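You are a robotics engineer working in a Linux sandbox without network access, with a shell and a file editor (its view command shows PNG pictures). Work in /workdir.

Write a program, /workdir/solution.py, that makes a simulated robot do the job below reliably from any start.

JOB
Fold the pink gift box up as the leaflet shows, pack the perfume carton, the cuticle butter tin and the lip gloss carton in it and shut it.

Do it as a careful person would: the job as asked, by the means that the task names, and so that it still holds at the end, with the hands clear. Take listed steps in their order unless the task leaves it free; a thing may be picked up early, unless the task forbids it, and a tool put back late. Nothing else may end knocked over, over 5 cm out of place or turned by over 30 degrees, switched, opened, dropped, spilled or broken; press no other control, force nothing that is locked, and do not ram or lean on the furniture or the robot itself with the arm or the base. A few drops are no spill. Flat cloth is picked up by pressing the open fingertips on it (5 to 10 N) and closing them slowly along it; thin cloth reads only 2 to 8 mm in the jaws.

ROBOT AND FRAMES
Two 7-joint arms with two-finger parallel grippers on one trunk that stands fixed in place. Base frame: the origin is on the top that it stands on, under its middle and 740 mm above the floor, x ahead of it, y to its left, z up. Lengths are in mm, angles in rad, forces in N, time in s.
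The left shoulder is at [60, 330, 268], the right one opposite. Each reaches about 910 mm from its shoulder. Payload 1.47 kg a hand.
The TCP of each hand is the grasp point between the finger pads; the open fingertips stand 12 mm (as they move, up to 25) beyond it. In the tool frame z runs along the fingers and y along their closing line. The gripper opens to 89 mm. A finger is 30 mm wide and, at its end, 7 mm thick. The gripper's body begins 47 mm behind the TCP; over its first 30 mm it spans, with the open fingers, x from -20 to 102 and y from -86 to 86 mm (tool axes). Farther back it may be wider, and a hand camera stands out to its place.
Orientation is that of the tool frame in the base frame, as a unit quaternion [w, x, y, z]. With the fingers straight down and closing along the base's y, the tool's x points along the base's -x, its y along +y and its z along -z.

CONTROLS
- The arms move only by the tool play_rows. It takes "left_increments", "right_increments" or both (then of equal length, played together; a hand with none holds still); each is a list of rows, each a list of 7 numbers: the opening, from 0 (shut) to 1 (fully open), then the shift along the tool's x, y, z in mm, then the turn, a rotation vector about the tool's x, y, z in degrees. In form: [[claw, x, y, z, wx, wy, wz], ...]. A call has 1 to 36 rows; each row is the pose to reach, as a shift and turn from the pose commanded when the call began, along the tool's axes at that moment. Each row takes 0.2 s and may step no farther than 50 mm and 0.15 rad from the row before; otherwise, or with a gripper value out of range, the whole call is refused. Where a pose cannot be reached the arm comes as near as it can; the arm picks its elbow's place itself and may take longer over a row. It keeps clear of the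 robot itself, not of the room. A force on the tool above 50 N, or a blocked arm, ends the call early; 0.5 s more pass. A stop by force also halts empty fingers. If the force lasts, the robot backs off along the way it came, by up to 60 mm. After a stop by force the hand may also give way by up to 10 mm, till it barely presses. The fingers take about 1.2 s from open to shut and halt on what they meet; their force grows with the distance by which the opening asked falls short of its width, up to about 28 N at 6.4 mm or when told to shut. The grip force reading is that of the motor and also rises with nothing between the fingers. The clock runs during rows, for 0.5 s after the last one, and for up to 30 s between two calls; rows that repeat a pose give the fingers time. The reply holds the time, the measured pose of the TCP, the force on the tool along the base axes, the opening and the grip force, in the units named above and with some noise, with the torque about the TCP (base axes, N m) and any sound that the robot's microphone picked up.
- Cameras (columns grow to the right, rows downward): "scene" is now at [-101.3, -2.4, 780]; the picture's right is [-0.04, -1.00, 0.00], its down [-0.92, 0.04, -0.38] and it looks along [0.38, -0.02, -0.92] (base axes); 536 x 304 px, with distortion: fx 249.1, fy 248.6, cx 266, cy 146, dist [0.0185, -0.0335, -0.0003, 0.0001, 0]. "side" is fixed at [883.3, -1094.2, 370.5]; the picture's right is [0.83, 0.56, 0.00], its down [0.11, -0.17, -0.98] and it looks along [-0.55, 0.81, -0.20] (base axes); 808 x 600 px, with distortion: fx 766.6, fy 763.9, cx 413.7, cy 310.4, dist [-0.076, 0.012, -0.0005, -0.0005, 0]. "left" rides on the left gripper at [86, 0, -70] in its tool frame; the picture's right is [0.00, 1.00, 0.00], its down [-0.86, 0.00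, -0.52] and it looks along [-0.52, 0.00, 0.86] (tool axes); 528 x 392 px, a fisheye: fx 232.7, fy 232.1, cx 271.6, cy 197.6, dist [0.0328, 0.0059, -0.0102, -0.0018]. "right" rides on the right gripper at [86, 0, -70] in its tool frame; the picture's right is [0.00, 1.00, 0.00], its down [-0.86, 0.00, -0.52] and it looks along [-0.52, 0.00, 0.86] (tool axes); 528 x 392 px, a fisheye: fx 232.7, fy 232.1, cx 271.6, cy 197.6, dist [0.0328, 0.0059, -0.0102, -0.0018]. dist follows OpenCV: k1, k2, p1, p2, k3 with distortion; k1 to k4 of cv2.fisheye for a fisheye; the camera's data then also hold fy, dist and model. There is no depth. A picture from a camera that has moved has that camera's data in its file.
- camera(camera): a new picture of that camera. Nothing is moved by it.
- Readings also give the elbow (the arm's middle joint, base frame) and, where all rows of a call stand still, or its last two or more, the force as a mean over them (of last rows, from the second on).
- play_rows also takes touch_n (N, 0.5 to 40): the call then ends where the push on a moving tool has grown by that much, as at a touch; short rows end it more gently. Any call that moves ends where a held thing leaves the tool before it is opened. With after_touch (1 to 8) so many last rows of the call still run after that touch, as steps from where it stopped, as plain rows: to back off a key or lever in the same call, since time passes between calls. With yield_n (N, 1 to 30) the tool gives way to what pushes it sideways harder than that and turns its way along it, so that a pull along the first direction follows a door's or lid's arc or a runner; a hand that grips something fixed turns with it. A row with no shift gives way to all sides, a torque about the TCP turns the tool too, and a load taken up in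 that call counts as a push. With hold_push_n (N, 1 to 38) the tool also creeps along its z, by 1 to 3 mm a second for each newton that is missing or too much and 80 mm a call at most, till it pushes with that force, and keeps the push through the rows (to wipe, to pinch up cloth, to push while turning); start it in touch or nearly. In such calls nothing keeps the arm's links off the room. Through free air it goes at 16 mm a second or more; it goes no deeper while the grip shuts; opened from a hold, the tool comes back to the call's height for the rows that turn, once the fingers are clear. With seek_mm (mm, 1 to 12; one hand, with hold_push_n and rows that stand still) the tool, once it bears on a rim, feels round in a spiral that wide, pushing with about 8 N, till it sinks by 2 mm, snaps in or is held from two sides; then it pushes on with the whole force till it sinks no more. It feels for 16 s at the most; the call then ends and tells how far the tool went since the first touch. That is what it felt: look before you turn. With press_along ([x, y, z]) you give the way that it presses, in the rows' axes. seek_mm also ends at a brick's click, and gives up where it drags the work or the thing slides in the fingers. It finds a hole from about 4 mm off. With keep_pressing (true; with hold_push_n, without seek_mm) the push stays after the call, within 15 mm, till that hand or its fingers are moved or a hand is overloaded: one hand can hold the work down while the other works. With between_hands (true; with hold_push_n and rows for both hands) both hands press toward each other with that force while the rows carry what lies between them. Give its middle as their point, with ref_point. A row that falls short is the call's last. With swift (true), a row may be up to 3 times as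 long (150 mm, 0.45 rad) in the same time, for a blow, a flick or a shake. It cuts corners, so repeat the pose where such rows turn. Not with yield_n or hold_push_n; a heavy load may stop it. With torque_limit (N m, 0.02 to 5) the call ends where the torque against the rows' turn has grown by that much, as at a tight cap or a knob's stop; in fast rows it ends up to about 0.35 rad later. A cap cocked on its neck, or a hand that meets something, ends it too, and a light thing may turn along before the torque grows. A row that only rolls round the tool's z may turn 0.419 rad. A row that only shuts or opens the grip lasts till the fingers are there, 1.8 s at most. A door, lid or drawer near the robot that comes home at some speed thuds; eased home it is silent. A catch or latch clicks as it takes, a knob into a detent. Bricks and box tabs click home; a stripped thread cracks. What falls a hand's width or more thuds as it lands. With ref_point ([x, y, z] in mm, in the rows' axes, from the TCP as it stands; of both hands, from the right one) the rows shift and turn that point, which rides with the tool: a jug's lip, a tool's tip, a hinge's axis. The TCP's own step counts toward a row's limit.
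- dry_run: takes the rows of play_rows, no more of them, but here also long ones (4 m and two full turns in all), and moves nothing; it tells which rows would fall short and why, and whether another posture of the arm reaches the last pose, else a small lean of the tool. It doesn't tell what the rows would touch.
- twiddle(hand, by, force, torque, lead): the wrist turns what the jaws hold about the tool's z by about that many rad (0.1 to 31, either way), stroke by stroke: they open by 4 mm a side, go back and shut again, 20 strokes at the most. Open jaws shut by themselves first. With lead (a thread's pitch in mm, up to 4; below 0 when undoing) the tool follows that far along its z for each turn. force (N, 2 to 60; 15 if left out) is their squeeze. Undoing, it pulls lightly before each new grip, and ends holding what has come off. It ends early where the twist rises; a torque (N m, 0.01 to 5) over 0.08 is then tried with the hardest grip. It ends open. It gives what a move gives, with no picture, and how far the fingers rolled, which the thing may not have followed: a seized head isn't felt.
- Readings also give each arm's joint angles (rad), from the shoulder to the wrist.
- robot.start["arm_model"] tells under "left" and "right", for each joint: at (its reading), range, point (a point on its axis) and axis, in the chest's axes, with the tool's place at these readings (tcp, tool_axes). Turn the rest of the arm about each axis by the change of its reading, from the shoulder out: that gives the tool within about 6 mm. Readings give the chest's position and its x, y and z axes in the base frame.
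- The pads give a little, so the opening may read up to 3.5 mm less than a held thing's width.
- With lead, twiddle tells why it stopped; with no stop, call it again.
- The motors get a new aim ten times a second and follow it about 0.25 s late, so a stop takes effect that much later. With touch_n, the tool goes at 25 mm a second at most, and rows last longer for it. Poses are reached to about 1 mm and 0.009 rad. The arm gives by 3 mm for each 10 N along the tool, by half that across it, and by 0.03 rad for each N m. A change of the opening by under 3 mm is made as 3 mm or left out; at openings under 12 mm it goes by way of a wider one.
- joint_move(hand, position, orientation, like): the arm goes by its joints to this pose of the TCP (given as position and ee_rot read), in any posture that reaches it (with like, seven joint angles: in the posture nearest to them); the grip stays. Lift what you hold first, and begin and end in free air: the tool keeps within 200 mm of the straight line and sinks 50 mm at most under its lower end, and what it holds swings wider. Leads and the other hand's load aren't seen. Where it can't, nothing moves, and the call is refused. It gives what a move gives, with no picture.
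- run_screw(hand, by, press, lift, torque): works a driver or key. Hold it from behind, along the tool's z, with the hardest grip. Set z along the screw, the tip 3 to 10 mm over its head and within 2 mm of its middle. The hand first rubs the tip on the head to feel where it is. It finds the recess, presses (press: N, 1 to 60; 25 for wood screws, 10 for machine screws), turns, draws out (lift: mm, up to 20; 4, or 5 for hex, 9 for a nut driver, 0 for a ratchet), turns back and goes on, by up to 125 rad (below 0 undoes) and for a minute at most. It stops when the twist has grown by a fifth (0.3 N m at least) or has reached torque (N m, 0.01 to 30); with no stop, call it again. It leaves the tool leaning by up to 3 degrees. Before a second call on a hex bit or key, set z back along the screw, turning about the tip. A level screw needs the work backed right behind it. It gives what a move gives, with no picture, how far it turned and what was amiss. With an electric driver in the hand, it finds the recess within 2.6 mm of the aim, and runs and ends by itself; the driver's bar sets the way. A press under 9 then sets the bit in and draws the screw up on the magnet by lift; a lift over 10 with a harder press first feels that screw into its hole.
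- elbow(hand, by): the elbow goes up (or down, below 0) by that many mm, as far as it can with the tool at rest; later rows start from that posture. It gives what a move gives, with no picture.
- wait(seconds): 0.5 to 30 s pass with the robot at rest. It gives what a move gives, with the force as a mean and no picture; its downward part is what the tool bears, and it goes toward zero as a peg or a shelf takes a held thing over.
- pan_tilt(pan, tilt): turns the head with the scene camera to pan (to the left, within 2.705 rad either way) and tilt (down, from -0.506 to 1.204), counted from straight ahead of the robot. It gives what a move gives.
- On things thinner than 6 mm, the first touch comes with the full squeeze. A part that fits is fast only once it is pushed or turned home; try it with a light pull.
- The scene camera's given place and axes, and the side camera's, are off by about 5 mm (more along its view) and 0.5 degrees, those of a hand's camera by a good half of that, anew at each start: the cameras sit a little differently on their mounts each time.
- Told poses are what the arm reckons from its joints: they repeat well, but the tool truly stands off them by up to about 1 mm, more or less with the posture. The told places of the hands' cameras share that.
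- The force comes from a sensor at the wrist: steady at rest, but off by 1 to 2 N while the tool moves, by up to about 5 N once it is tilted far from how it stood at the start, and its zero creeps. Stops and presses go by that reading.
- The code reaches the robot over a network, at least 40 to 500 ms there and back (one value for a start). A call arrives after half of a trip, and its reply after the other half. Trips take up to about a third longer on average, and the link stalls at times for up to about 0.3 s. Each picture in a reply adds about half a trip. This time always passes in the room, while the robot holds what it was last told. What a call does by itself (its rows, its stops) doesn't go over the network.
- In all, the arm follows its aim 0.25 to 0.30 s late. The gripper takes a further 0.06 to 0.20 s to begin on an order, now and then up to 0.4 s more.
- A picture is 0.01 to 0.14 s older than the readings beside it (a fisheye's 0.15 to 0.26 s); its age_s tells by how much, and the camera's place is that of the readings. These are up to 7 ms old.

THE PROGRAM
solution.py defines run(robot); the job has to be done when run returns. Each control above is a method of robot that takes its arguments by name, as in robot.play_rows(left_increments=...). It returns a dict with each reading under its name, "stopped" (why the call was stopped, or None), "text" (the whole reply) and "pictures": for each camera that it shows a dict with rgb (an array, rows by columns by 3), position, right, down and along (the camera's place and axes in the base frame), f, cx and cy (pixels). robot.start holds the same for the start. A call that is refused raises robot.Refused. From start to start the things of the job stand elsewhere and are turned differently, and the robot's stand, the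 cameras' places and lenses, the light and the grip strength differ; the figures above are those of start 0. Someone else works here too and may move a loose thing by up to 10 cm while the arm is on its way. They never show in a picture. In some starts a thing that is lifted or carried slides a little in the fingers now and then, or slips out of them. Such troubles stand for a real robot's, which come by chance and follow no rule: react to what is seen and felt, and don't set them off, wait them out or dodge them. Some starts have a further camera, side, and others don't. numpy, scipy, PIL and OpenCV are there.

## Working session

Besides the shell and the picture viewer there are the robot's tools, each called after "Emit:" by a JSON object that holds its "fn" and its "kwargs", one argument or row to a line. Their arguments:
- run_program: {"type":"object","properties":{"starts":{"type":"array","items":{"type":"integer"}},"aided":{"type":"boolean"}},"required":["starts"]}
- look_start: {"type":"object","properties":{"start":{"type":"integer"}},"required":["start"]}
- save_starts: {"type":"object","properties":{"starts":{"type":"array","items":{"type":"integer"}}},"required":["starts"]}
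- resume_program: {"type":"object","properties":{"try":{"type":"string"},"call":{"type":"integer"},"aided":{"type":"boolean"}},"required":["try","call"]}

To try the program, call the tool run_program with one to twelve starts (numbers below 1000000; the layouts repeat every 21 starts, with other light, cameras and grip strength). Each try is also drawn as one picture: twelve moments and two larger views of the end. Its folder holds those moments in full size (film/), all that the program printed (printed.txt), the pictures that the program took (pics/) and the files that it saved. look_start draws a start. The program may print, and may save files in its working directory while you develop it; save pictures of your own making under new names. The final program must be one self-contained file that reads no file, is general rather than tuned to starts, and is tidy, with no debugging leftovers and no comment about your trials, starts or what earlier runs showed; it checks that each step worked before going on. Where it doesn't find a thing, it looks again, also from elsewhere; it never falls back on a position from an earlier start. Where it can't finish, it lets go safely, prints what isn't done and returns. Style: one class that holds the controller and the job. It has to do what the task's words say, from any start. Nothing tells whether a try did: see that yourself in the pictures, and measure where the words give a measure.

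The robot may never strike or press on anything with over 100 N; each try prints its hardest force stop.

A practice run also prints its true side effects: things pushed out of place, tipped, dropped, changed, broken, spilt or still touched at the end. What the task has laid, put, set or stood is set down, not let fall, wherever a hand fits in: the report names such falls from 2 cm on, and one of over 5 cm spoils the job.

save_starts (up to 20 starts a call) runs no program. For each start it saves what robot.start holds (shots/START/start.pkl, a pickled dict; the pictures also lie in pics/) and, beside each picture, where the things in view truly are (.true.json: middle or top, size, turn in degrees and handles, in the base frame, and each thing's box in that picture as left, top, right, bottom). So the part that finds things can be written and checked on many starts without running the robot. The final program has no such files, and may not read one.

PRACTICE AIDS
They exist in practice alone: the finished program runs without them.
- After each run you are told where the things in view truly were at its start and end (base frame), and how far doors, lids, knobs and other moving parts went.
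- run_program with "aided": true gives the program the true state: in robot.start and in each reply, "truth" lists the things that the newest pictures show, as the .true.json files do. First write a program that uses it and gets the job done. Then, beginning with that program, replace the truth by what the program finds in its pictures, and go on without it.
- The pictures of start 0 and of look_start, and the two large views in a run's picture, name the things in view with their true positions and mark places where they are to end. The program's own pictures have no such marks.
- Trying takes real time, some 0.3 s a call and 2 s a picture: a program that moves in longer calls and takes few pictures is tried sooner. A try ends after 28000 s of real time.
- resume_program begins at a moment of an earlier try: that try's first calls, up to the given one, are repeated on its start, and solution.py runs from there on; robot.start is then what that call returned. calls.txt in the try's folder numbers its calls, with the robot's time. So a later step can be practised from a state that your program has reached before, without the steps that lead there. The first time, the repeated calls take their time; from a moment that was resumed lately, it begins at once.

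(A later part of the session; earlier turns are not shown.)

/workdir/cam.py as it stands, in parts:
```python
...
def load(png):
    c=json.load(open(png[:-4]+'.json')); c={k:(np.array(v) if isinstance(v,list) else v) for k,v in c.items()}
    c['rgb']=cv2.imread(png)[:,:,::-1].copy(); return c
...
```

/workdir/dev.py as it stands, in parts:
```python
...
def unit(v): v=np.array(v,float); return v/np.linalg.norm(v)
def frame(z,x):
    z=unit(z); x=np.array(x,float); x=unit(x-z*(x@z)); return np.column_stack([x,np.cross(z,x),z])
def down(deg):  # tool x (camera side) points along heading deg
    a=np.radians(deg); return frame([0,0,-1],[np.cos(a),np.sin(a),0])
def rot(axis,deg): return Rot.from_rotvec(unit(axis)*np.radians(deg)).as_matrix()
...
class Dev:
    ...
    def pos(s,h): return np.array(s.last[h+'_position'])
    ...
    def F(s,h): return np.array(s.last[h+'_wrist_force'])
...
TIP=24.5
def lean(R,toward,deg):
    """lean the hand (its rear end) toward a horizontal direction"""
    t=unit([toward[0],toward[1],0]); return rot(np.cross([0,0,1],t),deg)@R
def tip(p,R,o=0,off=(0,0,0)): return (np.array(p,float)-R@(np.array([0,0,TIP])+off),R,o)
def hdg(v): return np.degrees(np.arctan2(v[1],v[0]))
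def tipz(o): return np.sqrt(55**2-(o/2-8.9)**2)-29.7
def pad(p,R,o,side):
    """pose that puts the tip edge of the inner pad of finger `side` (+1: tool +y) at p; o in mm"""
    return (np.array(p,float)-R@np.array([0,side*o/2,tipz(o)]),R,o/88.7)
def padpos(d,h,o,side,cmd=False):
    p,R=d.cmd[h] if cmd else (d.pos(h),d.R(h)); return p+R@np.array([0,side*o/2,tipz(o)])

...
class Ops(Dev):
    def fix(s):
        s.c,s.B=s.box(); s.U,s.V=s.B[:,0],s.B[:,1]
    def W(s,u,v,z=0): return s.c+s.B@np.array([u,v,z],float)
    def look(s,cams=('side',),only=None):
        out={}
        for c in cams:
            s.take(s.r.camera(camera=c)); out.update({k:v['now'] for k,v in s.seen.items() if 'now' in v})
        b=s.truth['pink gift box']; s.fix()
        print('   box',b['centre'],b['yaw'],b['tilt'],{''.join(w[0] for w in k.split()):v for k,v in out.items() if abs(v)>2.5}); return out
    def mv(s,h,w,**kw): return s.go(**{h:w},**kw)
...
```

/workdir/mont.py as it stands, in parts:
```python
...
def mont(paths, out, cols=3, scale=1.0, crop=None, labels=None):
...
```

```bash
cd /workdir; cat kin.py; cat cam.py; cat mont.py; ls start0/pics; ls shots/0 shots/0/pics
```

```text
import numpy as np, pickle
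from scipy.spatial.transform import Rotation as Rot
def rod(a,t):
    K=np.array([[0,-a[2],a[1]],[a[2],0,-a[0]],[-a[1],a[0],0]]); return np.eye(3)+np.sin(t)*K+(1-np.cos(t))*K@K
class Arm:
    def __init__(s,start,h):
        m=start['arm_model'][h]; C=np.array(start['chest axes']).T; c=np.array(start['chest position'])
        s.at=np.array(m['at']); s.rng=np.array(m['range']); s.pt=np.array(m['point'])@C.T+c; s.ax=np.array(m['axis'])@C.T
        s.ax/=np.linalg.norm(s.ax,axis=1)[:,None]
        s.tcp=C@m['tcp']+c; s.R0=C@np.array(m['tool_axes']).T
    def fk(s,q):
        R=np.eye(3); t=np.zeros(3); P=[];A=[]
        for i in range(7):
            P.append(R@s.pt[i]+t); A.append(R@s.ax[i])
            Ri=rod(s.ax[i],q[i]-s.at[i]); t=R@(s.pt[i]-Ri@s.pt[i])+t; R=R@Ri
        return R@s.tcp+t,R@s.R0,np.array(P),np.array(A)
    def ik(s,p,R,q,rest=None,it=60):
        q=np.array(q,float)
        for k in range(it):
            pc,Rc,P,A=s.fk(q)
            e=np.r_[(p-pc)/300,Rot.from_matrix(R@Rc.T).as_rotvec()]
            J=np.vstack([np.cross(A,pc-P).T/300,A.T]); Ji=J.T@np.linalg.inv(J@J.T+1e-4*np.eye(6))
            dq=Ji@e
            if rest is not None and k<it-8: dq+=(np.eye(7)-Ji@J)@rest(q)*0.4
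            m=np.abs(dq).max()
            q=np.clip(q+dq*min(1,0.3/max(m,1e-9)),s.rng[:,0],s.rng[:,1])
            if m<1e-4: break
        return q,np.linalg.norm(e[:3])*300+np.linalg.norm(e[3:])*100
if __name__=='__main__':
    np.set_printoptions(precision=2,suppress=True)
    st=pickle.load(open('shots/0/start.pkl','rb'))
    for h in ('left','right'):
        a=Arm(st,h); p,R,P,A=a.fk(np.zeros(7)); print(p,R,P,A,sep='\n')
    for k in range(20):
        st=pickle.load(open(f'shots/{k}/start.pkl','rb')); print(k,st['left_position'],st['left_joint angles'],st['right_position'],st['right_joint angles'],st['head pan, tilt'])
import numpy as np, json, cv2
def load(png):
    c=json.load(open(png[:-4]+'.json')); c={k:(np.array(v) if isinstance(v,list) else v) for k,v in c.items()}
    c['rgb']=cv2.imread(png)[:,:,::-1].copy(); return c
def project(c,P):
    P=np.asarray(P,float); D=P-c['position']; X=D@c['right'];Y=D@c['down'];Z=D@c['along']; k=c['dist']
    if c['model']=='fisheye':
        r=np.hypot(X,Y)+1e-9; t=np.arctan2(r,Z); t2=t*t; s=t*(1+t2*(k[0]+t2*(k[1]+t2*(k[2]+t2*k[3]))))/r; x=X*s;y=Y*s
    else:
        x=X/Z;y=Y/Z;r2=x*x+y*y; g=1+r2*(k[0]+r2*(k[1]+r2*k[4])); x,y=x*g+2*k[2]*x*y+k[3]*(r2+2*x*x),y*g+k[2]*(r2+2*y*y)+2*k[3]*x*y
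    return np.stack([c['cx']+c['f']*x,c['cy']+c['fy']*y],-1)
def rect(c,o,a,b,ar,br,s=1.0):
    A,B=np.meshgrid(np.arange(ar[0],ar[1],1/s),np.arange(br[0],br[1],1/s))
    uv=project(c,np.array(o)+A[...,None]*np.array(a)+B[...,None]*np.array(b)).astype(np.float32)
    return cv2.remap(c['rgb'],uv[...,0],uv[...,1],cv2.INTER_CUBIC)
import sys
from PIL import Image, ImageDraw
def mont(paths, out, cols=3, scale=1.0, crop=None, labels=None):
    ims=[]
    for i,p in enumerate(paths):
        im=Image.open(p).convert('RGB')
        if crop: im=im.crop(crop)
        if scale!=1: im=im.resize((int(im.width*scale),int(im.height*scale)),Image.LANCZOS)
        ImageDraw.Draw(im).text((3,3),labels[i] if labels else '/'.join(p.split('/')[-3:]),fill=(255,255,0))
        ims.append(im)
    w=max(i.width for i in ims);h=max(i.height for i in ims)
    rows=(len(ims)+cols-1)//cols
    M=Image.new('RGB',(w*cols,h*rows))
    for k,im in enumerate(ims): M.paste(im,((k%cols)*w,(k//cols)*h))
    M.save(out)
if __name__=='__main__':
    mont(sys.argv[4:],sys.argv[1],int(sys.argv[2]),float(sys.argv[3]))
000_left.json
000_left.png
000_right.json
000_right.png
000_scene.json
000_scene.png
000_side.json
000_side.png
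shots/0:
pics
start.pkl

shots/0/pics:
000_left.json
000_left.png
000_left.true.json
000_right.json
000_right.png
000_right.true.json
000_scene.json
000_scene.png
000_scene.true.json
000_side.json
000_side.png
000_side.true.json
```

View /workdir/start0/pics/000_scene.png

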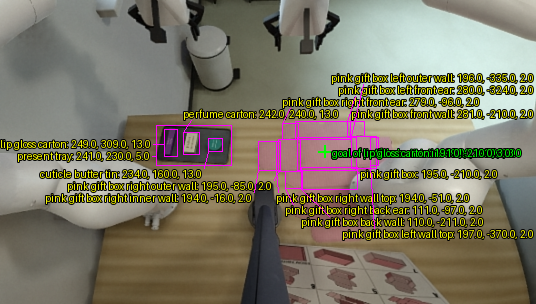

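View /workdir/shots/0/pics/000_side.png

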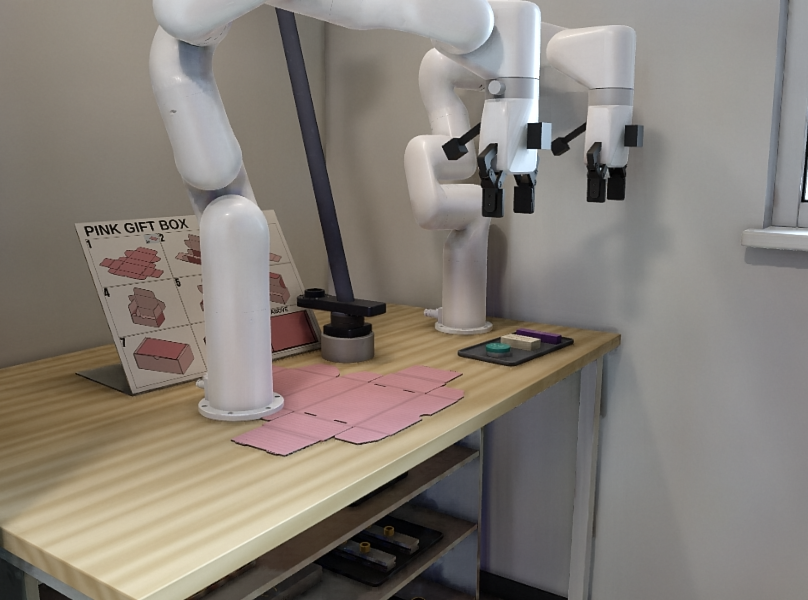

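```bash
cd /workdir; cat shots/0/pics/000_scene.true.json | head -c 5000; ls v | head -80
```

```text
{"time_s": 0.0, "things": [{"name": "pink gift box", "centre": [195.0, -210.0, 2.0], "size": [186.0, 108.0, 3.0], "yaw": 90.0, "tilt": 0, "foot_top_z": [0.0, 3.0], "box": [297, 137, 356, 170]}, {"name": "perfume carton", "centre": [242.0, 240.0, 13.0], "size": [70.0, 36.0, 18.0], "yaw": -6.0, "tilt": 0, "foot_top_z": [4.0, 22.0], "box": [183, 132, 199, 154]}, {"name": "pink gift box inside", "top": [191.0, -210.0, 3.0], "size": [142.0, 81.0], "yaw": 90.0}, {"name": "cuticle butter tin", "centre": [234.0, 160.0, 13.0], "size": [47.0, 47.0, 17.0], "yaw": -6.0, "tilt": 0, "foot_top_z": [4.0, 21.0], "box": [208, 138, 222, 151]}, {"name": "lip gloss carton", "centre": [249.0, 309.0, 13.0], "size": [95.0, 20.0, 17.0], "yaw": -6.0, "tilt": 0, "foot_top_z": [4.0, 21.0], "box": [164, 129, 177, 156]}, {"name": "pink gift box right front ear", "centre": [279.0, -96.0, 2.0], "handles": [[275.0, -78.0, 2.0]], "moves": "turns", "axis": [1.0, 0.01, 0.0], "pivot": [281.0, -120.0, 2.0], "now": -0.0, "shut_open": [90.0, 0.0], "box": [282, 123, 298, 139]}, {"name": "pink gift box front wall", "centre": [281.0, -210.0, 2.0], "moves": "turns", "axis": [0.01, -1.0, 0.0], "pivot": [249.0, -210.0, 2.0], "now": 0.0, "shut_open": [90.0, 0.0], "box": [295, 121, 350, 139]}, {"name": "pink gift box right outer wall", "centre": [195.0, -85.0, 2.0], "moves": "turns", "axis": [1.0, 0.01, 0.0], "pivot": [195.0, -117.0, 2.0], "now": -0.0, "shut_open": [90.0, 0.0], "box": [278, 139, 300, 171]}, {"name": "present tray", "centre": [241.0, 230.0, 5.0], "size": [130.0, 240.0, 10.0], "yaw": -6.0, "tilt": 0, "foot_top_z": [0.0, 10.0], "box": [156, 125, 231, 165]}, {"name": "pink gift box right wall top", "centre":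 [194.0, -51.0, 2.0], "moves": "turns", "axis": [1.0, 0.01, 0.0], "pivot": [194.0, -54.0, 2.0], "now": 0.0, "shut_open": [90.0, 0.0], "box": [276, 141, 280, 170]}, {"name": "pink gift box right inner wall", "centre": [194.0, -16.0, 2.0], "handles": [[194.0, 7.0, 2.0]], "moves": "turns", "axis": [1.0, 0.01, 0.0], "pivot": [194.0, -47.0, 2.0], "now": 0.0, "shut_open": [90.0, 0.0], "box": [258, 141, 278, 170]}, {"name": "pink gift box left front ear", "centre": [280.0, -324.0, 2.0], "handles": [[277.0, -342.0, 2.0]], "moves": "turns", "axis": [-1.0, -0.01, 0.0], "pivot": [282.0, -300.0, 2.0], "now": -0.0, "shut_open": [90.0, 0.0], "box": [347, 121, 364, 136]}, {"name": "pink gift box right back ear", "centre": [111.0, -97.0, 2.0], "handles": [[114.0, -79.0, 2.0]], "moves": "turns", "axis": [1.0, 0.01, 0.0], "pivot": [109.0, -121.0, 2.0], "now": 0.0, "shut_open": [90.0, 0.0], "box": [285, 171, 302, 188]}, {"name": "pink gift box back wall", "centre": [110.0, -211.0, 2.0], "moves": "turns", "axis": [-0.01, 1.0, 0.0], "pivot": [141.0, -211.0, 2.0], "now": -0.0, "shut_open": [90.0, 0.0], "box": [301, 167, 357, 189]}, {"name": "pink gift box left outer wall", "centre": [196.0, -335.0, 2.0], "moves": "turns", "axis": [-1.0, -0.01, 0.0], "pivot": [196.0, -304.0, 2.0], "now": -0.0, "shut_open": [90.0, 0.0], "box": [351, 136, 376, 168]}, {"name": "pink gift box left wall top", "centre": [197.0, -370.0, 2.0], "moves": "turns", "axis": [-1.0, -0.01, 0.0], "pivot": [197.0, -367.0, 2.0], "now": 0.0, "shut_open": [90.0, 0.0], "box": [370, 137, 378, 165]}]}a.png
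b.png
c.png
d.png
```

```bash
cd /workdir; cat > lay.py <<'E'
import json,glob,pickle
def truth(k):
    T={}
    for f in glob.glob(f'shots/{k}/pics/*.true.json'):
        for t in json.load(open(f))['things']: T[t['name']]=t
    return T
if __name__=='__main__':
  for k in range(20):
    T=truth(k); st=pickle.load(open(f'shots/{k}/start.pkl','rb'))
    g=lambda n:(tuple(int(x) for x in T[n]['centre'][:2]),int(T[n]['yaw'])) if n in T else None
    print(k,'box',g('pink gift box'),'tray',g('present tray'),'leaf',[g(n) for n in T if 'leaf' in n],'L',[int(x) for x in st['left_position']],'R',[int(x) for x in st['right_position']])
  print([n for n in T if 'pink' not in n])
E
python lay.py; python -c "
import mont
mont.mont([f'shots/{k}/pics/000_scene.png' for k in (0,1,5,8,13,15,17,6,9,2,3,4)],'v/a.png',3,0.8)"
```

```text
0 box ((195, -210), 90) tray ((241, 230), -6) leaf [] L [413, 207, 310] R [379, -98, 302]
1 box ((188, -153), 104) tray ((233, 241), -160) leaf [] L [381, 262, 327] R [388, -52, 328]
2 box ((100, -158), -94) tray ((177, -548), -83) leaf [((492, -152), -94)] L [462, -16, 280] R [65, -623, 288]
3 box ((98, -140), -87) tray ((214, -550), 116) leaf [((482, -169), -89)] L [457, -70, 245] R [67, -623, 253]
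4 box ((102, -144), -83) tray ((212, -549), 113) leaf [((493, -145), -82)] L [385, -67, 335] R [66, -623, 245]
5 box ((210, -188), 116) tray ((164, 190), -98) leaf [] L [360, 154, 333] R [407, -219, 308]
6 box ((144, -140), 71) tray ((434, 50), 142) leaf [] L [454, 86, 245] R [411, -211, 297]
7 box ((42, -169), -84) tray ((56, -556), -174) leaf [((442, -303), -93)] L [388, -51, 336] R [68, -730, 342]
8 box ((162, 44), 72) tray ((128, 495), -71) leaf [] L [65, 623, 342] R [389, 37, 295]
9 box ((184, -114), 56) tray ((496, 154), -65) leaf [] L [506, 222, 325] R [442, -135, 279]
10 box ((117, -132), 82) tray ((381, 81), 108) leaf [] L [434, 159, 239] R [510, -298, 240]
11 box ((103, -153), -92) tray ((165, -502), 95) leaf [((486, -153), -90)] L [456, -75, 273] R [66, -623, 288]
12 box ((119, -155), -71) tray ((108, -560), 28) leaf [((460, -269), -108)] L [458, -63, 258] R [66, -623, 266]
13 box ((152, -106), 107) tray ((224, 266), 180) leaf [] L [346, 406, 339] R [462, 3, 311]
14 box ((113, -123), -86) tray ((225, -518), -132) leaf [((491, -156), -86)] L [387, -56, 279] R [65, -623, 235]
15 box ((209, -132), 101) tray ((121, 189), 90) leaf [] L [407, 220, 274] R [377, -103, 318]
16 box ((87, -159), -102) tray ((209, -542), -14) leaf [((473, -269), -97)] L [461, -29, 236] R [66, -623, 290]
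17 box ((142, 83), 111) tray ((85, 503), 83) leaf [] L [66, 623, 248] R [385, 70, 306]
18 box ((55, -163), -84) tray ((82, -527), -71) leaf [((434, -154), -81)] L [501, -50, 256] R [68, -730, 322]
19 box ((112, -170), -91) tray ((105, -560), -149) leaf [((487, -161), -92)] L [388, -49, 292] R [66, -623, 335]
['perfume carton', 'cuticle butter tin', 'lip gloss carton', 'gift box leaflet', 'present tray']
```

View /workdir/v/a.png

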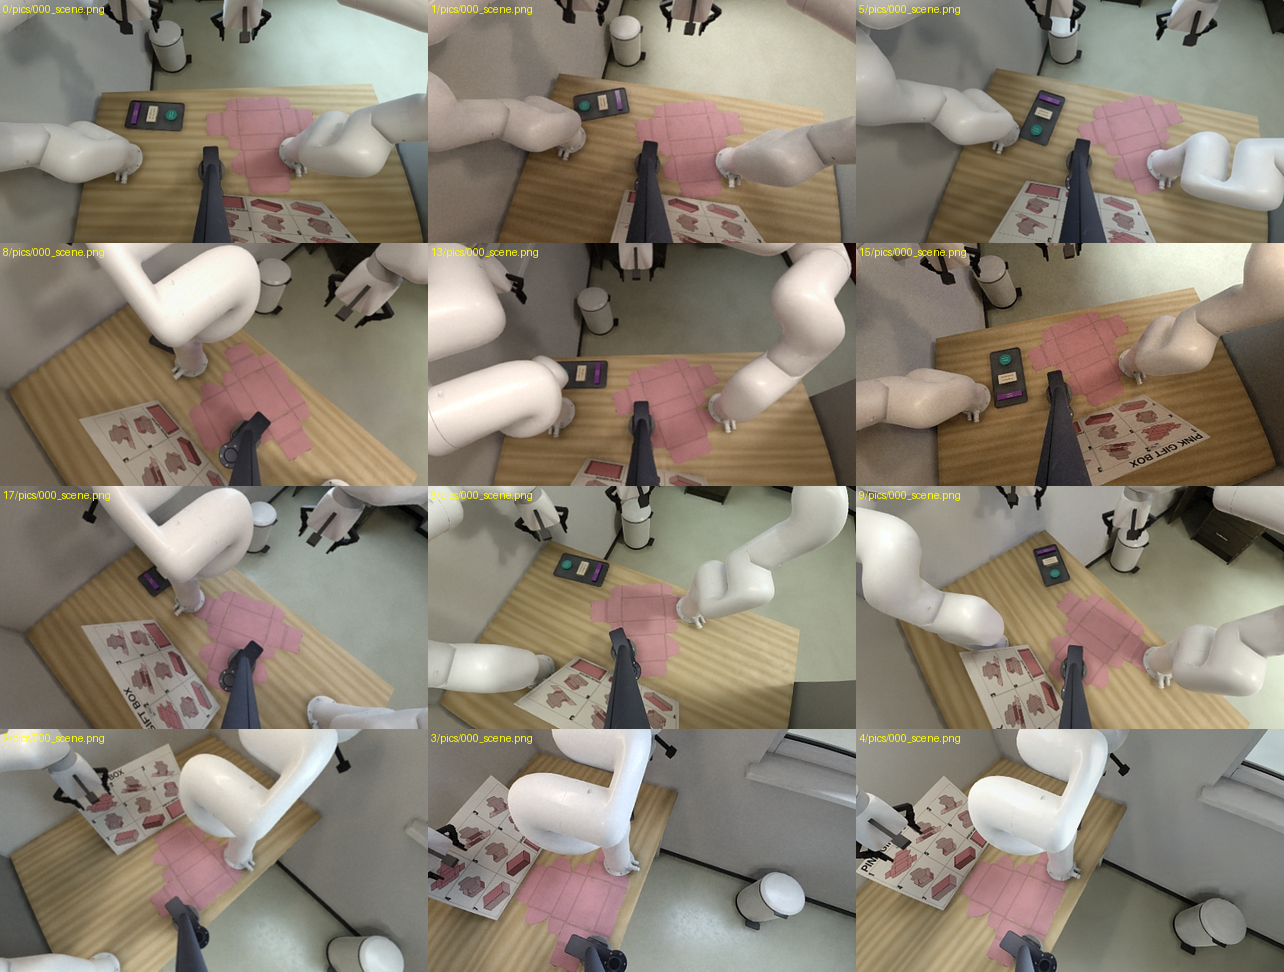

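```bash
cd /workdir; cat >> dev.py <<'E'
def hold_down(d,h,p,R,o=0,n=25):
    off=(0,0,tipz(o*88.7)-TIP)
    d.mv(h,[tip(p+Z*90,R,o,off),tip(p+Z*8,R,o,off)],hold=1,tag='-')
    d.mv(h,tip(p-Z*5,R,o,off),touch_n=3,step=2,tag='-')
    d.mv(h,(d.cmd[h][0],),hold=10,hold_push_n=n,keep_pressing=True,press_along=[float(x) for x in R.T@-Z],tag='hold')
def flick(d,h,piv,e0,r,top,pen=6,sink=1.5,inw=2,nrow=3,R=None,half=15):
    R=down(hdg(e0)) if R is None else R
    P=lambda rr,z: (piv+e0*(rr+half)+Z*(z+TIP),R,0)
    d.mv(h,[P(r+8,60),P(r+8,6)],hold=1,tag='-')
    d.mv(h,P(r+8,-5),touch_n=2,step=1,tag='-'); z0=d.cmd[h][0][2]-TIP
    d.mv(h,P(r-8,z0),touch_n=3,step=1,tag='edge')
    r0=(d.cmd[h][0]-piv)@e0-half; print('z0',round(z0,1),'r0',round(r0,1))
    piv=piv+e0*(r0-r)
    d.mv(h,P(r-pen,z0-sink),step=3,hold=1,tag='load')
    th=np.radians(np.linspace(0,top,nrow+1)[1:])
    w=[P((r-pen-inw*t/th[-1])*np.cos(t),z0+(r-pen-inw*t/th[-1])*np.sin(t)) for t in th]
    d.mv(h,w,step=50,tag='arc')
E
cat > solution.py <<'E'
import sys,os,pickle; sys.path.insert(0,'/workdir')
from dev import *
@guard
def run(robot):
    d=Ops(robot); d.fix()
    d.mv('right',[([400,-300,300],down(90),0),([380,-250,250],down(10),0)],tag='-')
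    d.mv('left',[([350,100,300],down(-165),1)],tag='-')
    d.look()
    R=lean(down(hdg(d.V)),d.V,15)
    hold_down(d,'left',d.W(0,-18,6),R,1,25)
    d.look()
    for kw in (dict(pen=6,nrow=3),dict(pen=9,nrow=2),dict(pen=4,nrow=2,inw=6)):
        flick(d,'right',d.W(-28,-54),-d.V,63,30,**kw)
        a=d.look()
        d.mv('right',[(d.cmd['right'][0]-d.V*25,),(d.cmd['right'][0]-d.V*25+Z*60,)],tag='-')
        a=d.look()
        if a['front wall']>8: break
E
```

```text
(no output)
```

Emit:
{"fn": "run_program", "kwargs": {
  "starts": [1],
  "aided": true
}}

```text
start 1: the program ran to its end; ended at 55 s after 31 calls; force stops 0; side effects: gift is still touched; picture: runs/015_start1/film.png
truly, at the start (base frame, mm): pink gift box middle [188.0, -153.0, 2.0], turned 104.0 degrees; perfume carton middle [236.0, 231.0, 13.0], turned -160.0 degrees; pink gift box inside top [184.0, -154.0, 3.0], turned 104.0 degrees; cuticle butter tin middle [208.0, 306.0, 13.0], turned -160.0 degrees; lip gloss carton middle [261.0, 166.0, 13.0], turned -160.0 degrees; pink gift box front wall middle [270.0, -132.0, 2.0], turned to 0.0 degrees (shut 90.0, open 0.0); present tray middle [233.0, 241.0, 5.0], turned -160.0 degrees; pink gift box right front ear middle [241.0, -22.0, 2.0], turned to -0.0 degrees (shut 90.0, open 0.0); pink gift box left front ear middle [297.0, -242.0, 2.0], turned to -0.0 degrees (shut 90.0, open 0.0); pink gift box right outer wall middle [157.0, -31.0, 2.0], turned to -0.0 degrees (shut 90.0, open 0.0); pink gift box right wall top middle [148.0, 2.0, 2.0], turned to 0.0 degrees (shut 90.0, open 0.0); pink gift box right inner wall middle [140.0, 36.0, 2.0], turned to 0.0 degrees (shut 90.0, open 0.0); pink gift box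 left outer wall middle [218.0, -274.0, 2.0], turned to -0.0 degrees (shut 90.0, open 0.0); pink gift box left wall top middle [227.0, -308.0, 2.0], turned to 0.0 degrees (shut 90.0, open 0.0); pink gift box back wall middle [105.0, -174.0, 2.0], turned to -0.0 degrees (shut 90.0, open 0.0)
truly, at the end (base frame, mm): pink gift box middle [184.0, -156.0, 2.0], turned 103.0 degrees; perfume carton middle [236.0, 231.0, 13.0], turned -160.0 degrees; pink gift box inside top [180.0, -157.0, 3.0], turned 103.0 degrees; cuticle butter tin middle [208.0, 306.0, 13.0], turned -160.0 degrees; lip gloss carton middle [261.0, 166.0, 13.0], turned -160.0 degrees; pink gift box front wall middle [267.0, -137.0, 2.0], turned to 0.2 degrees (shut 90.0, open 0.0); pink gift box back wall middle [100.0, -175.0, 2.0], turned to 0.0 degrees (shut 90.0, open 0.0); pink gift box left outer wall middle [212.0, -278.0, 2.0], turned to 0.1 degrees (shut 90.0, open 0.0); pink gift box right outer wall middle [156.0, -34.0, 2.0], turned to 0.7 degrees (shut 90.0, open 0.0); pink gift box left front ear middle [291.0, -248.0, 2.0], turned to 0.0 degrees (shut 90.0, open 0.0); pink gift box right front ear middle [240.0, -27.0, 2.0], turned to 0.1 degrees (shut 90.0, open 0.0); pink gift box left back ear middle [127.0, -286.0, 2.0], turned to 0.0 degrees (shut 90.0, open 0.0); pink gift box right back ear middle [76.0, -64.0, 2.0], turned to 0.0 degrees (shut 90.0, open 0.0); pink gift box left wall top middle [219.0, -312.0, 2.0], turned to 0.0 degrees (shut 90.0, open 0.0); pink gift box right wall top middle [148.0, 0.0, 2.0], turned to -0.1 degrees (shut 90.0, open 0.0); pink gift box lid middle [19.0, -194.0, 2.0], turned to 0.1 degrees (shut 90.0, open 0.0)
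truly, parts that move: pink gift box front wall turns from 90 (shut) to 0 (open) degrees: 0 at the start, 0 to 0.7 on the way, 0.2 at the end; pink gift box right front ear turns from 90 (shut) to 0 (open) degrees: -0 at the start, -0 to 0.1 on the way, 0.1 at the end; pink gift box left front ear turns from 90 (shut) to 0 (open) degrees: -0 at the start, -0 to -0 on the way, 0 at the end; pink gift box right outer wall turns from 90 (shut) to 0 (open) degrees: -0 at the start, -0 to 0.7 on the way, 0.7 at the end; pink gift box right wall top turns from 90 (shut) to 0 (open) degrees: 0 at the start, -0.1 to 0 on the way, -0.1 at the end; pink gift box right inner wall turns from 90 (shut) to 0 (open) degrees: 0 at the start, 0 to 0 on the way, 0 at the end; pink gift box left outer wall turns from 90 (shut) to 0 (open) degrees: -0 at the start, -0 to 0.2 on the way, 0.1 at the end; pink gift box left wall top turns from 90 (shut) to 0 (open) degrees: 0 at the start, 0 to 0 on the way, 0 at the end
   box [188.0, -153.0, 2.0] 104.0 0 {}
[hold] t=17.1 l [ 202.9 -151.7   17.9] e[0. 0. 0.] F[-0.7  8.1 25.8] o89.6  
   box [188.0, -153.0, 2.0] 104.0 0 {}
[edge] t=26.3 r [ 325.7 -148.1   24.4] e[ 0.1 -0.5 -0.1] F[-0.2  0.   0.4] o0.0 stopped in row 7 (right hand): touch; the commanded pose now 
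z0 0.0 r0 65.8
[load] t=27.9 r [ 323.4 -148.8   24.3] e[3.7 0.2 1.3] F[ 3.8 -1.2  6.2] o0.0  
[arc] t=29.3 r [ 310.9 -152.1   52.1] e[ 0.2 -0.8  0.1] F[-0.2  0.3  0. ] o0.0  
   box [187.0, -154.0, 2.0] 104.0 0 {}
   box [187.0, -154.0, 2.0] 104.0 0 {}
[edge] t=37.6 r [ 325.3 -149.    24.3] e[ 0.1 -0.6  0. ] F[-0.2  0.   0.4] o0.0 stopped in row 7 (right hand): touch; the commanded pose now 
z0 -0.2 r0 66.4
[load] t=39.4 r [ 321.1 -149.9   24.6] e[4.7 0.7 1.8] F[ 7.6  1.5 -0.1] o0.0  
[arc] t=40.6 r [ 308.2 -153.3   50.5] e[ 0.5 -0.5  0.2] F[-0.2  0.  -0.5] o0.0  
   box [185.0, -155.0, 2.0] 103.0 0 {}
   box [185.0, -155.0, 2.0] 103.0 0 {}
[edge] t=49.8 r [ 320.2 -153.1   25.1] e[ 0.1 -0.5  0.7] F[ 1.   0.2 -0.9] o0.0 stopped in row 11 (right hand): touch; the commanded pose no 
z0 -0.1 r0 63.2
[load] t=51.2 r [ 319.9 -153.3   24.6] e[3.7 0.2 1.7] F[ 6.4  0.6 -0.3] o0.0  
[arc] t=52.3 r [ 303.6 -157.2   50.2] e[ 0.2 -0.8 -0.7] F[-0.1 -0.4 -0.4] o0.0  
   box [184.0, -156.0, 2.0] 103.0 0 {}
   box [184.0, -156.0, 2.0] 103.0 0 {}
```

```bash
cd /workdir; cat > solution.py <<'E'
import sys,os,pickle; sys.path.insert(0,'/workdir')
from dev import *
def flick(d,h,piv,e0,r,top,pen=6,k=.4,inw=2,nrow=3,half=15,slow=False):
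    R=down(hdg(e0))
    P=lambda rr,z: (piv+e0*(rr+half)+Z*(z+TIP),R,0)
    d.mv(h,[P(r+6,60),P(r+6,6)],hold=1,tag='-')
    d.mv(h,P(r+6,-5),touch_n=2,step=1,tag='-'); z0=d.cmd[h][0][2]-TIP
    d.mv(h,[P(r,z0-.5),P(r-pen,z0-.5-k*pen)],step=5,hold=1,tag='load')
    th=np.radians(np.linspace(0,top,nrow+1)[1:])
    w=[P((r-inw*t/th[-1])*np.cos(t)-pen,z0+(r-inw*t/th[-1])*np.sin(t)-k*pen) for t in th]
    if slow:
        for x in w: d.mv(h,x,step=50,tag='arc'); print('     now',d.seen['front wall']['now'])
    else: d.mv(h,w,step=50,tag='arc'); print('     now',d.seen['front wall']['now'])
@guard
def run(robot):
    d=Ops(robot); d.fix()
    d.mv('right',[([400,-300,300],down(90),0),([380,-250,250],down(10),0)],tag='-')
    d.mv('left',[([350,100,300],down(-165),1)],tag='-')
    d.look()
    R=lean(down(hdg(d.V)),d.V,15)
    hold_down(d,'left',d.W(0,-18,6),R,1,34)
    d.look()
    for kw in (dict(top=12,pen=12,nrow=4,slow=True),dict(top=30,pen=12,nrow=3),dict(top=30,pen=14,nrow=2,inw=4)):
        flick(d,'right',d.W(-28,-54),-d.V,63,**kw)
        a=d.look()
        d.mv('right',[(d.cmd['right'][0]-d.V*25,),(d.cmd['right'][0]-d.V*25+Z*60,)],tag='-')
        a=d.look()
        if a['front wall']>8: break
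E
```

```text
(no output)
```

Emit:
{"fn": "run_program", "kwargs": {
  "starts": [1],
  "aided": true
}}

```text
start 1: the program ran to its end; ended at 25 s after 10 calls; force stops 0; side effects: gift is still touched; picture: runs/016_start1/film.png
truly, at the start (base frame, mm): pink gift box middle [188.0, -153.0, 2.0], turned 104.0 degrees; perfume carton middle [236.0, 231.0, 13.0], turned -160.0 degrees; pink gift box inside top [184.0, -154.0, 3.0], turned 104.0 degrees; cuticle butter tin middle [208.0, 306.0, 13.0], turned -160.0 degrees; lip gloss carton middle [261.0, 166.0, 13.0], turned -160.0 degrees; pink gift box front wall middle [270.0, -132.0, 2.0], turned to 0.0 degrees (shut 90.0, open 0.0); present tray middle [233.0, 241.0, 5.0], turned -160.0 degrees; pink gift box right front ear middle [241.0, -22.0, 2.0], turned to -0.0 degrees (shut 90.0, open 0.0); pink gift box left front ear middle [297.0, -242.0, 2.0], turned to -0.0 degrees (shut 90.0, open 0.0); pink gift box right outer wall middle [157.0, -31.0, 2.0], turned to -0.0 degrees (shut 90.0, open 0.0); pink gift box right wall top middle [148.0, 2.0, 2.0], turned to 0.0 degrees (shut 90.0, open 0.0); pink gift box right inner wall middle [140.0, 36.0, 2.0], turned to 0.0 degrees (shut 90.0, open 0.0); pink gift box left outer wall middle [218.0, -274.0, 2.0], turned to -0.0 degrees (shut 90.0, open 0.0); pink gift box left wall top middle [227.0, -308.0, 2.0], turned to 0.0 degrees (shut 90.0, open 0.0); pink gift box back wall middle [105.0, -174.0, 2.0], turned to -0.0 degrees (shut 90.0, open 0.0)
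truly, at the end (base frame, mm): pink gift box middle [188.0, -153.0, 2.0], turned 104.0 degrees; perfume carton middle [236.0, 231.0, 13.0], turned -160.0 degrees; pink gift box inside top [184.0, -154.0, 3.0], turned 104.0 degrees; cuticle butter tin middle [208.0, 306.0, 13.0], turned -160.0 degrees; lip gloss carton middle [261.0, 166.0, 13.0], turned -160.0 degrees; pink gift box front wall middle [270.0, -132.0, 2.0], turned to 0.0 degrees (shut 90.0, open 0.0); pink gift box back wall middle [105.0, -174.0, 2.0], turned to 0.0 degrees (shut 90.0, open 0.0); pink gift box left front ear middle [297.0, -243.0, 2.0], turned to 0.0 degrees (shut 90.0, open 0.0); pink gift box left outer wall middle [218.0, -274.0, 2.0], turned to 0.0 degrees (shut 90.0, open 0.0); pink gift box right outer wall middle [157.0, -32.0, 2.0], turned to 0.0 degrees (shut 90.0, open 0.0); pink gift box right front ear middle [241.0, -22.0, 2.0], turned to 0.0 degrees (shut 90.0, open 0.0); pink gift box left back ear middle [134.0, -284.0, 2.0], turned to 0.0 degrees (shut 90.0, open 0.0); pink gift box right back ear middle [78.0, -63.0, 2.0], turned to 0.0 degrees (shut 90.0, open 0.0); pink gift box left wall top middle [227.0, -308.0, 2.0], turned to -0.0 degrees (shut 90.0, open 0.0); pink gift box right wall top middle [149.0, 2.0, 2.0], turned to -0.0 degrees (shut 90.0, open 0.0); pink gift box lid middle [23.0, -194.0, 2.0], turned to -0.0 degrees (shut 90.0, open 0.0)
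truly, parts that move: pink gift box front wall turns from 90 (shut) to 0 (open) degrees: 0 at the start, 0 to 0 on the way, 0 at the end; pink gift box right front ear turns from 90 (shut) to 0 (open) degrees: -0 at the start, -0 to -0 on the way, 0 at the end; pink gift box left front ear turns from 90 (shut) to 0 (open) degrees: -0 at the start, -0 to -0 on the way, 0 at the end; pink gift box right outer wall turns from 90 (shut) to 0 (open) degrees: -0 at the start, -0 to -0 on the way, 0 at the end; pink gift box right wall top turns from 90 (shut) to 0 (open) degrees: 0 at the start, 0 to 0 on the way, -0 at the end; pink gift box right inner wall turns from 90 (shut) to 0 (open) degrees: 0 at the start, 0 to 0 on the way, 0 at the end; pink gift box left outer wall turns from 90 (shut) to 0 (open) degrees: -0 at the start, -0 to -0 on the way, 0 at the end; pink gift box left wall top turns from 90 (shut) to 0 (open) degrees: 0 at the start, 0 to 0 on the way, -0 at the end
   box [188.0, -153.0, 2.0] 104.0 0 {}
[hold] t=17.3 l [ 203.4 -152.5   17.5] e[0. 0. 0.] F[-0.6  9.8 33.8] o89.9  
   box [188.0, -153.0, 2.0] 104.0 0 {}
ABORT - ['the right wrist leant on something, up to 8 N'] stopped in row 8 (right hand): the force on the tool changed by as much as was asked; the commanded pose now lies on the row's line, as far along as the tool got [(array([ 328.2, -147.1,   24.5]), array([ 328.7, -146.8,   24.5]), [2.12, -0.09, -1.57, 2.76, -0.23, 0.39, 0.52])]
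```

```bash
cd /workdir; head -20 runs/016_start1/printed.txt
```

```text
   box [188.0, -153.0, 2.0] 104.0 0 {}
[hold] t=17.3 l [ 203.4 -152.5   17.5] e[0. 0. 0.] F[-0.6  9.8 33.8] o89.9  
   box [188.0, -153.0, 2.0] 104.0 0 {}
ABORT - ['the right wrist leant on something, up to 8 N'] stopped in row 8 (right hand): the force on the tool changed by as much as was asked; the commanded pose now lies on the row's line, as far along as the tool got [(array([ 328.2, -147.1,   24.5]), array([ 328.7, -146.8,   24.5]), [2.12, -0.09, -1.57, 2.76, -0.23, 0.39, 0.52])]
```

```bash
cd /workdir; ls runs/016_start1/pics runs/016_start1/film; python mont.py v/a.png 1 1 $(ls runs/016_start1/pics/*side.png | tail -1)
```

```text
runs/016_start1/film:
00_0s.png
01_0s.png
02_6s.png
03_6s.png
04_12s.png
05_12s.png
06_17s.png
07_17s.png
08_24s.png
09_24s.png
10_25s.png
11_25s.png

runs/016_start1/pics:
000_left.json
000_left.png
000_right.json
000_right.png
000_scene.json
000_scene.png
000_side.json
000_side.png
004_side.json
004_side.png
010_side.json
010_side.png
014_side.json
014_side.png
```

View /workdir/v/a.png

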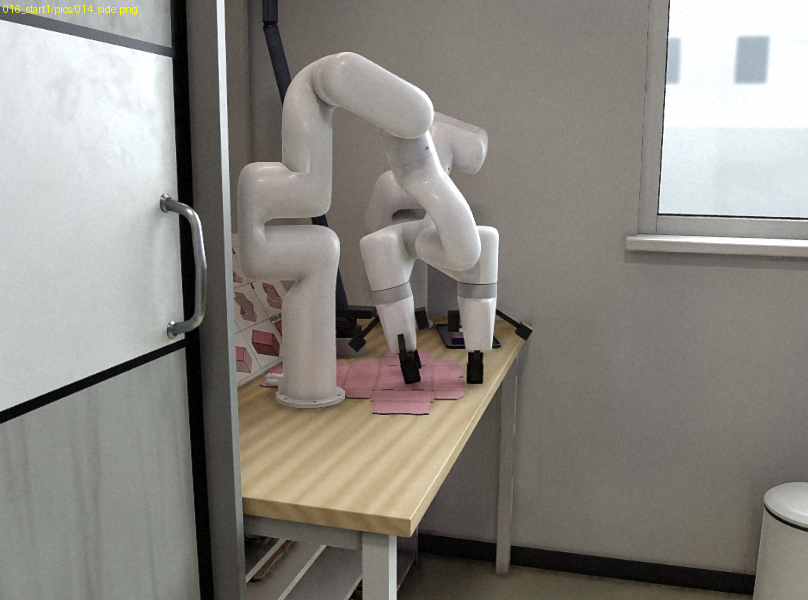

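```bash
cd /workdir
cat >> dev.py <<'E'
BASE={'left':np.array([60,330,0.]),'right':np.array([60,-330,0.])}
def comp(d,h):
    r=unit((d.pos(h)-BASE[h])*[1,1,0]); t=np.cross(Z,r); B=np.column_stack([r,t,Z])
    K=np.array([[1.9,0,-1.0],[0,1.9,0],[-1.0,0,2.8]]); return B@np.linalg.inv(K)@B.T
def servo(d,h,Fd,F0,n=3,tol=1.5,tag='servo'):
    for i in range(n):
        e=Fd-(d.F(h)-F0)
        if np.linalg.norm(e)<tol: break
        d.mv(h,(d.cmd[h][0]-comp(d,h)@e*0.9,),step=4,hold=1,tag=tag)
def pinch_lift(d,h,piv,e0,r,xdir,a=10,top=25,P=30,sq=5,sq2=4,nrow=4,a0=-2.5,slow=False,gap=7,name='front wall'):
    R0=frame(-Z,xdir); side=1 if R0[:,1]@e0>0 else -1; ax=np.cross(e0,Z)
    Rr=lambda al: rot(ax,al)@R0
    o0=r+a+gap; pin=piv-e0*(a+gap/2-1)+Z*3
    d.mv(h,[pad(pin+Z*70,Rr(a0),o0,-side),pad(pin+Z*6,Rr(a0),o0,-side)],hold=2,tag='-'); F0=d.F(h)
    d.mv(h,pad(pin-Z*5,Rr(a0),o0,-side),touch_n=3,step=1,tag='touch')
    z0=padpos(d,h,o0,-side,True)[2]; pin[2]=z0
    servo(d,h,Z*P,F0); off=d.cmd[h][0]-pad(pin,Rr(a0),o0,-side)[0]
    print('z0',z0.round(1),'off',off,'M',d.last[h+'_moment'])
    o1=r+a-sq; pin=pin+e0*(o0-o1)/2
    d.mv(h,pad(pin+off,Rr(a0),o1,-side),hold=2,tag='close'); print('  grip',d.last[h+'_gripper_force'],'M',d.last[h+'_moment'])
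    w=[]
    for k in range(1,nrow+1):
        al=a0+(top-a0)*k/nrow; R=Rr(al)
        w.append(pad(pin+off+Z*7*max(0,np.sin(np.radians(al))),R,o1-sq2*k/nrow,-side))
    if slow:
        for x in w: d.mv(h,x,step=50,astep=.149,tag='roll'); print('     now',d.seen[name]['now'],'grip',d.last[h+'_gripper_force'])
    else: d.mv(h,w,step=50,astep=.149,tag='roll'); print('     now',d.seen[name]['now'],'grip',d.last[h+'_gripper_force'])
    d.look()
    d.mv(h,[(d.cmd[h][0]-off+Z*2,None,1),(d.cmd[h][0]-off+Z*2,None,1),(d.cmd[h][0]-d.cmd[h][1][:,2]*70,)],tag='-')
    return d.look()[name]
E
cat > solution.py <<'E'
import sys,os,pickle; sys.path.insert(0,'/workdir')
from dev import *
@guard
def run(robot):
    d=Ops(robot); d.fix()
    d.mv('right',[([400,-300,300],down(90),1)],tag='-')
    d.look()
    for kw in (dict(slow=True,top=20,nrow=5),dict(),dict(a0=-4,sq=7)):
        if pinch_lift(d,'right',d.W(-35,-54),-d.V,63,d.U,**kw)>8: break
E
```

```text
(no output)
```

Emit:
{"fn": "run_program", "kwargs": {
  "starts": [1],
  "aided": true
}}

```text
start 1: the program ran to its end; ended at 21 s after 11 calls; force stops 0; side effects: gift front is still touched; picture: runs/017_start1/film.png
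truly, at the start (base frame, mm): pink gift box middle [188.0, -153.0, 2.0], turned 104.0 degrees; perfume carton middle [236.0, 231.0, 13.0], turned -160.0 degrees; pink gift box inside top [184.0, -154.0, 3.0], turned 104.0 degrees; cuticle butter tin middle [208.0, 306.0, 13.0], turned -160.0 degrees; lip gloss carton middle [261.0, 166.0, 13.0], turned -160.0 degrees; pink gift box front wall middle [270.0, -132.0, 2.0], turned to 0.0 degrees (shut 90.0, open 0.0); present tray middle [233.0, 241.0, 5.0], turned -160.0 degrees; pink gift box right front ear middle [241.0, -22.0, 2.0], turned to -0.0 degrees (shut 90.0, open 0.0); pink gift box left front ear middle [297.0, -242.0, 2.0], turned to -0.0 degrees (shut 90.0, open 0.0); pink gift box right outer wall middle [157.0, -31.0, 2.0], turned to -0.0 degrees (shut 90.0, open 0.0); pink gift box right wall top middle [148.0, 2.0, 2.0], turned to 0.0 degrees (shut 90.0, open 0.0); pink gift box right inner wall middle [140.0, 36.0, 2.0], turned to 0.0 degrees (shut 90.0, open 0.0); pink gift box left outer wall middle [218.0, -274.0, 2.0], turned to -0.0 degrees (shut 90.0, open 0.0); pink gift box left wall top middle [227.0, -308.0, 2.0], turned to 0.0 degrees (shut 90.0, open 0.0); pink gift box back wall middle [105.0, -174.0, 2.0], turned to -0.0 degrees (shut 90.0, open 0.0)
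truly, at the end (base frame, mm): pink gift box middle [181.0, -154.0, 2.0], turned 104.0 degrees; perfume carton middle [236.0, 231.0, 13.0], turned -160.0 degrees; pink gift box inside top [177.0, -155.0, 3.0], turned 104.0 degrees; cuticle butter tin middle [208.0, 306.0, 13.0], turned -160.0 degrees; lip gloss carton middle [261.0, 166.0, 13.0], turned -160.0 degrees; pink gift box front wall middle [263.0, -133.0, 2.0], turned to 0.1 degrees (shut 90.0, open 0.0); pink gift box left front ear middle [290.0, -244.0, 2.0], turned to 0.1 degrees (shut 90.0, open 0.0); pink gift box left outer wall middle [212.0, -275.0, 2.0], turned to 0.1 degrees (shut 90.0, open 0.0); pink gift box right front ear middle [234.0, -23.0, 2.0], turned to 0.1 degrees (shut 90.0, open 0.0); pink gift box left wall top middle [220.0, -309.0, 2.0], turned to -0.0 degrees (shut 90.0, open 0.0); pink gift box back wall middle [98.0, -175.0, 2.0], turned to -0.0 degrees (shut 90.0, open 0.0); pink gift box left inner wall middle [229.0, -342.0, 2.0], turned to -0.0 degrees (shut 90.0, open 0.0); pink gift box right outer wall middle [150.0, -33.0, 2.0], turned to 0.1 degrees (shut 90.0, open 0.0); pink gift box left back ear middle [127.0, -285.0, 2.0], turned to 0.0 degrees (shut 90.0, open 0.0); pink gift box right wall top middle [141.0, 1.0, 2.0], turned to -0.1 degrees (shut 90.0, open 0.0); pink gift box right back ear middle [71.0, -65.0, 2.0], turned to 0.0 degrees (shut 90.0, open 0.0)
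truly, parts that move: pink gift box front wall turns from 90 (shut) to 0 (open) degrees: 0 at the start, 0 to 2.5 on the way, 0.1 at the end; pink gift box right front ear turns from 90 (shut) to 0 (open) degrees: -0 at the start, -0 to 0.1 on the way, 0.1 at the end; pink gift box left front ear turns from 90 (shut) to 0 (open) degrees: -0 at the start, -0 to 0.1 on the way, 0.1 at the end; pink gift box right outer wall turns from 90 (shut) to 0 (open) degrees: -0 at the start, -0 to 0.5 on the way, 0.1 at the end; pink gift box right wall top turns from 90 (shut) to 0 (open) degrees: 0 at the start, -0.1 to 0 on the way, -0.1 at the end; pink gift box right inner wall turns from 90 (shut) to 0 (open) degrees: 0 at the start, 0 to 0 on the way, 0 at the end; pink gift box left outer wall turns from 90 (shut) to 0 (open) degrees: -0 at the start, -0 to 0.8 on the way, 0.1 at the end; pink gift box left wall top turns from 90 (shut) to 0 (open) degrees: 0 at the start, 0 to 0 on the way, -0 at the end
   box [188.0, -153.0, 2.0] 104.0 0 {}
[touch] t=10.2 r [ 276.1 -167.    17.4] e[-0.1  0.1  0. ] F[-0.1 -0.2 -0.2] o79.9 stopped in row 9 (right hand): touch; the commanded pose now 
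[servo] t=12.4 r [ 276.3 -166.8   14.5] e[5.2 4.1 9. ] F[ 0.3  1.3 20.3] o85.3  
[servo] t=14.2 r [ 276.5 -166.7   13.2] e[ 6.8  4.7 11.3] F[ 1.2  2.1 26.4] o87.2  
[servo] t=15.4 r [ 276.4 -166.7   13. ] e[ 6.6  3.9 12. ] F[ 2.  -0.9 27.2] o87.5  
z0 3.5 off [ -6.4  -3.5 -16.4] M [-0.12, -0.27, 0.03]
[close] t=17.5 r [ 279.1 -166.1   19.1] e[ 9.1  4.5 14.2] F[ 6.  -3.  31.9] o72.4  
  grip 18.9 M [-0.31, 0.15, 0.08]
[roll] t=18.9 r [ 276.6 -166.    19.1] e[ 8.5  5.  11.1] F[ 9.4 -3.3 24.7] o74.8  
     now 2.5 grip 23.8
ABORT roll [] stopped in row 1 (right hand): the held thing left the tool; the commanded pose is now the measured one [(array([ 270.5, -168. ,   17.2]), array([ 264.9, -171.8,   13. ]), [0.43, -0.18, 0.28, 3.06, -0.02, 0.14, -1.1])]
```

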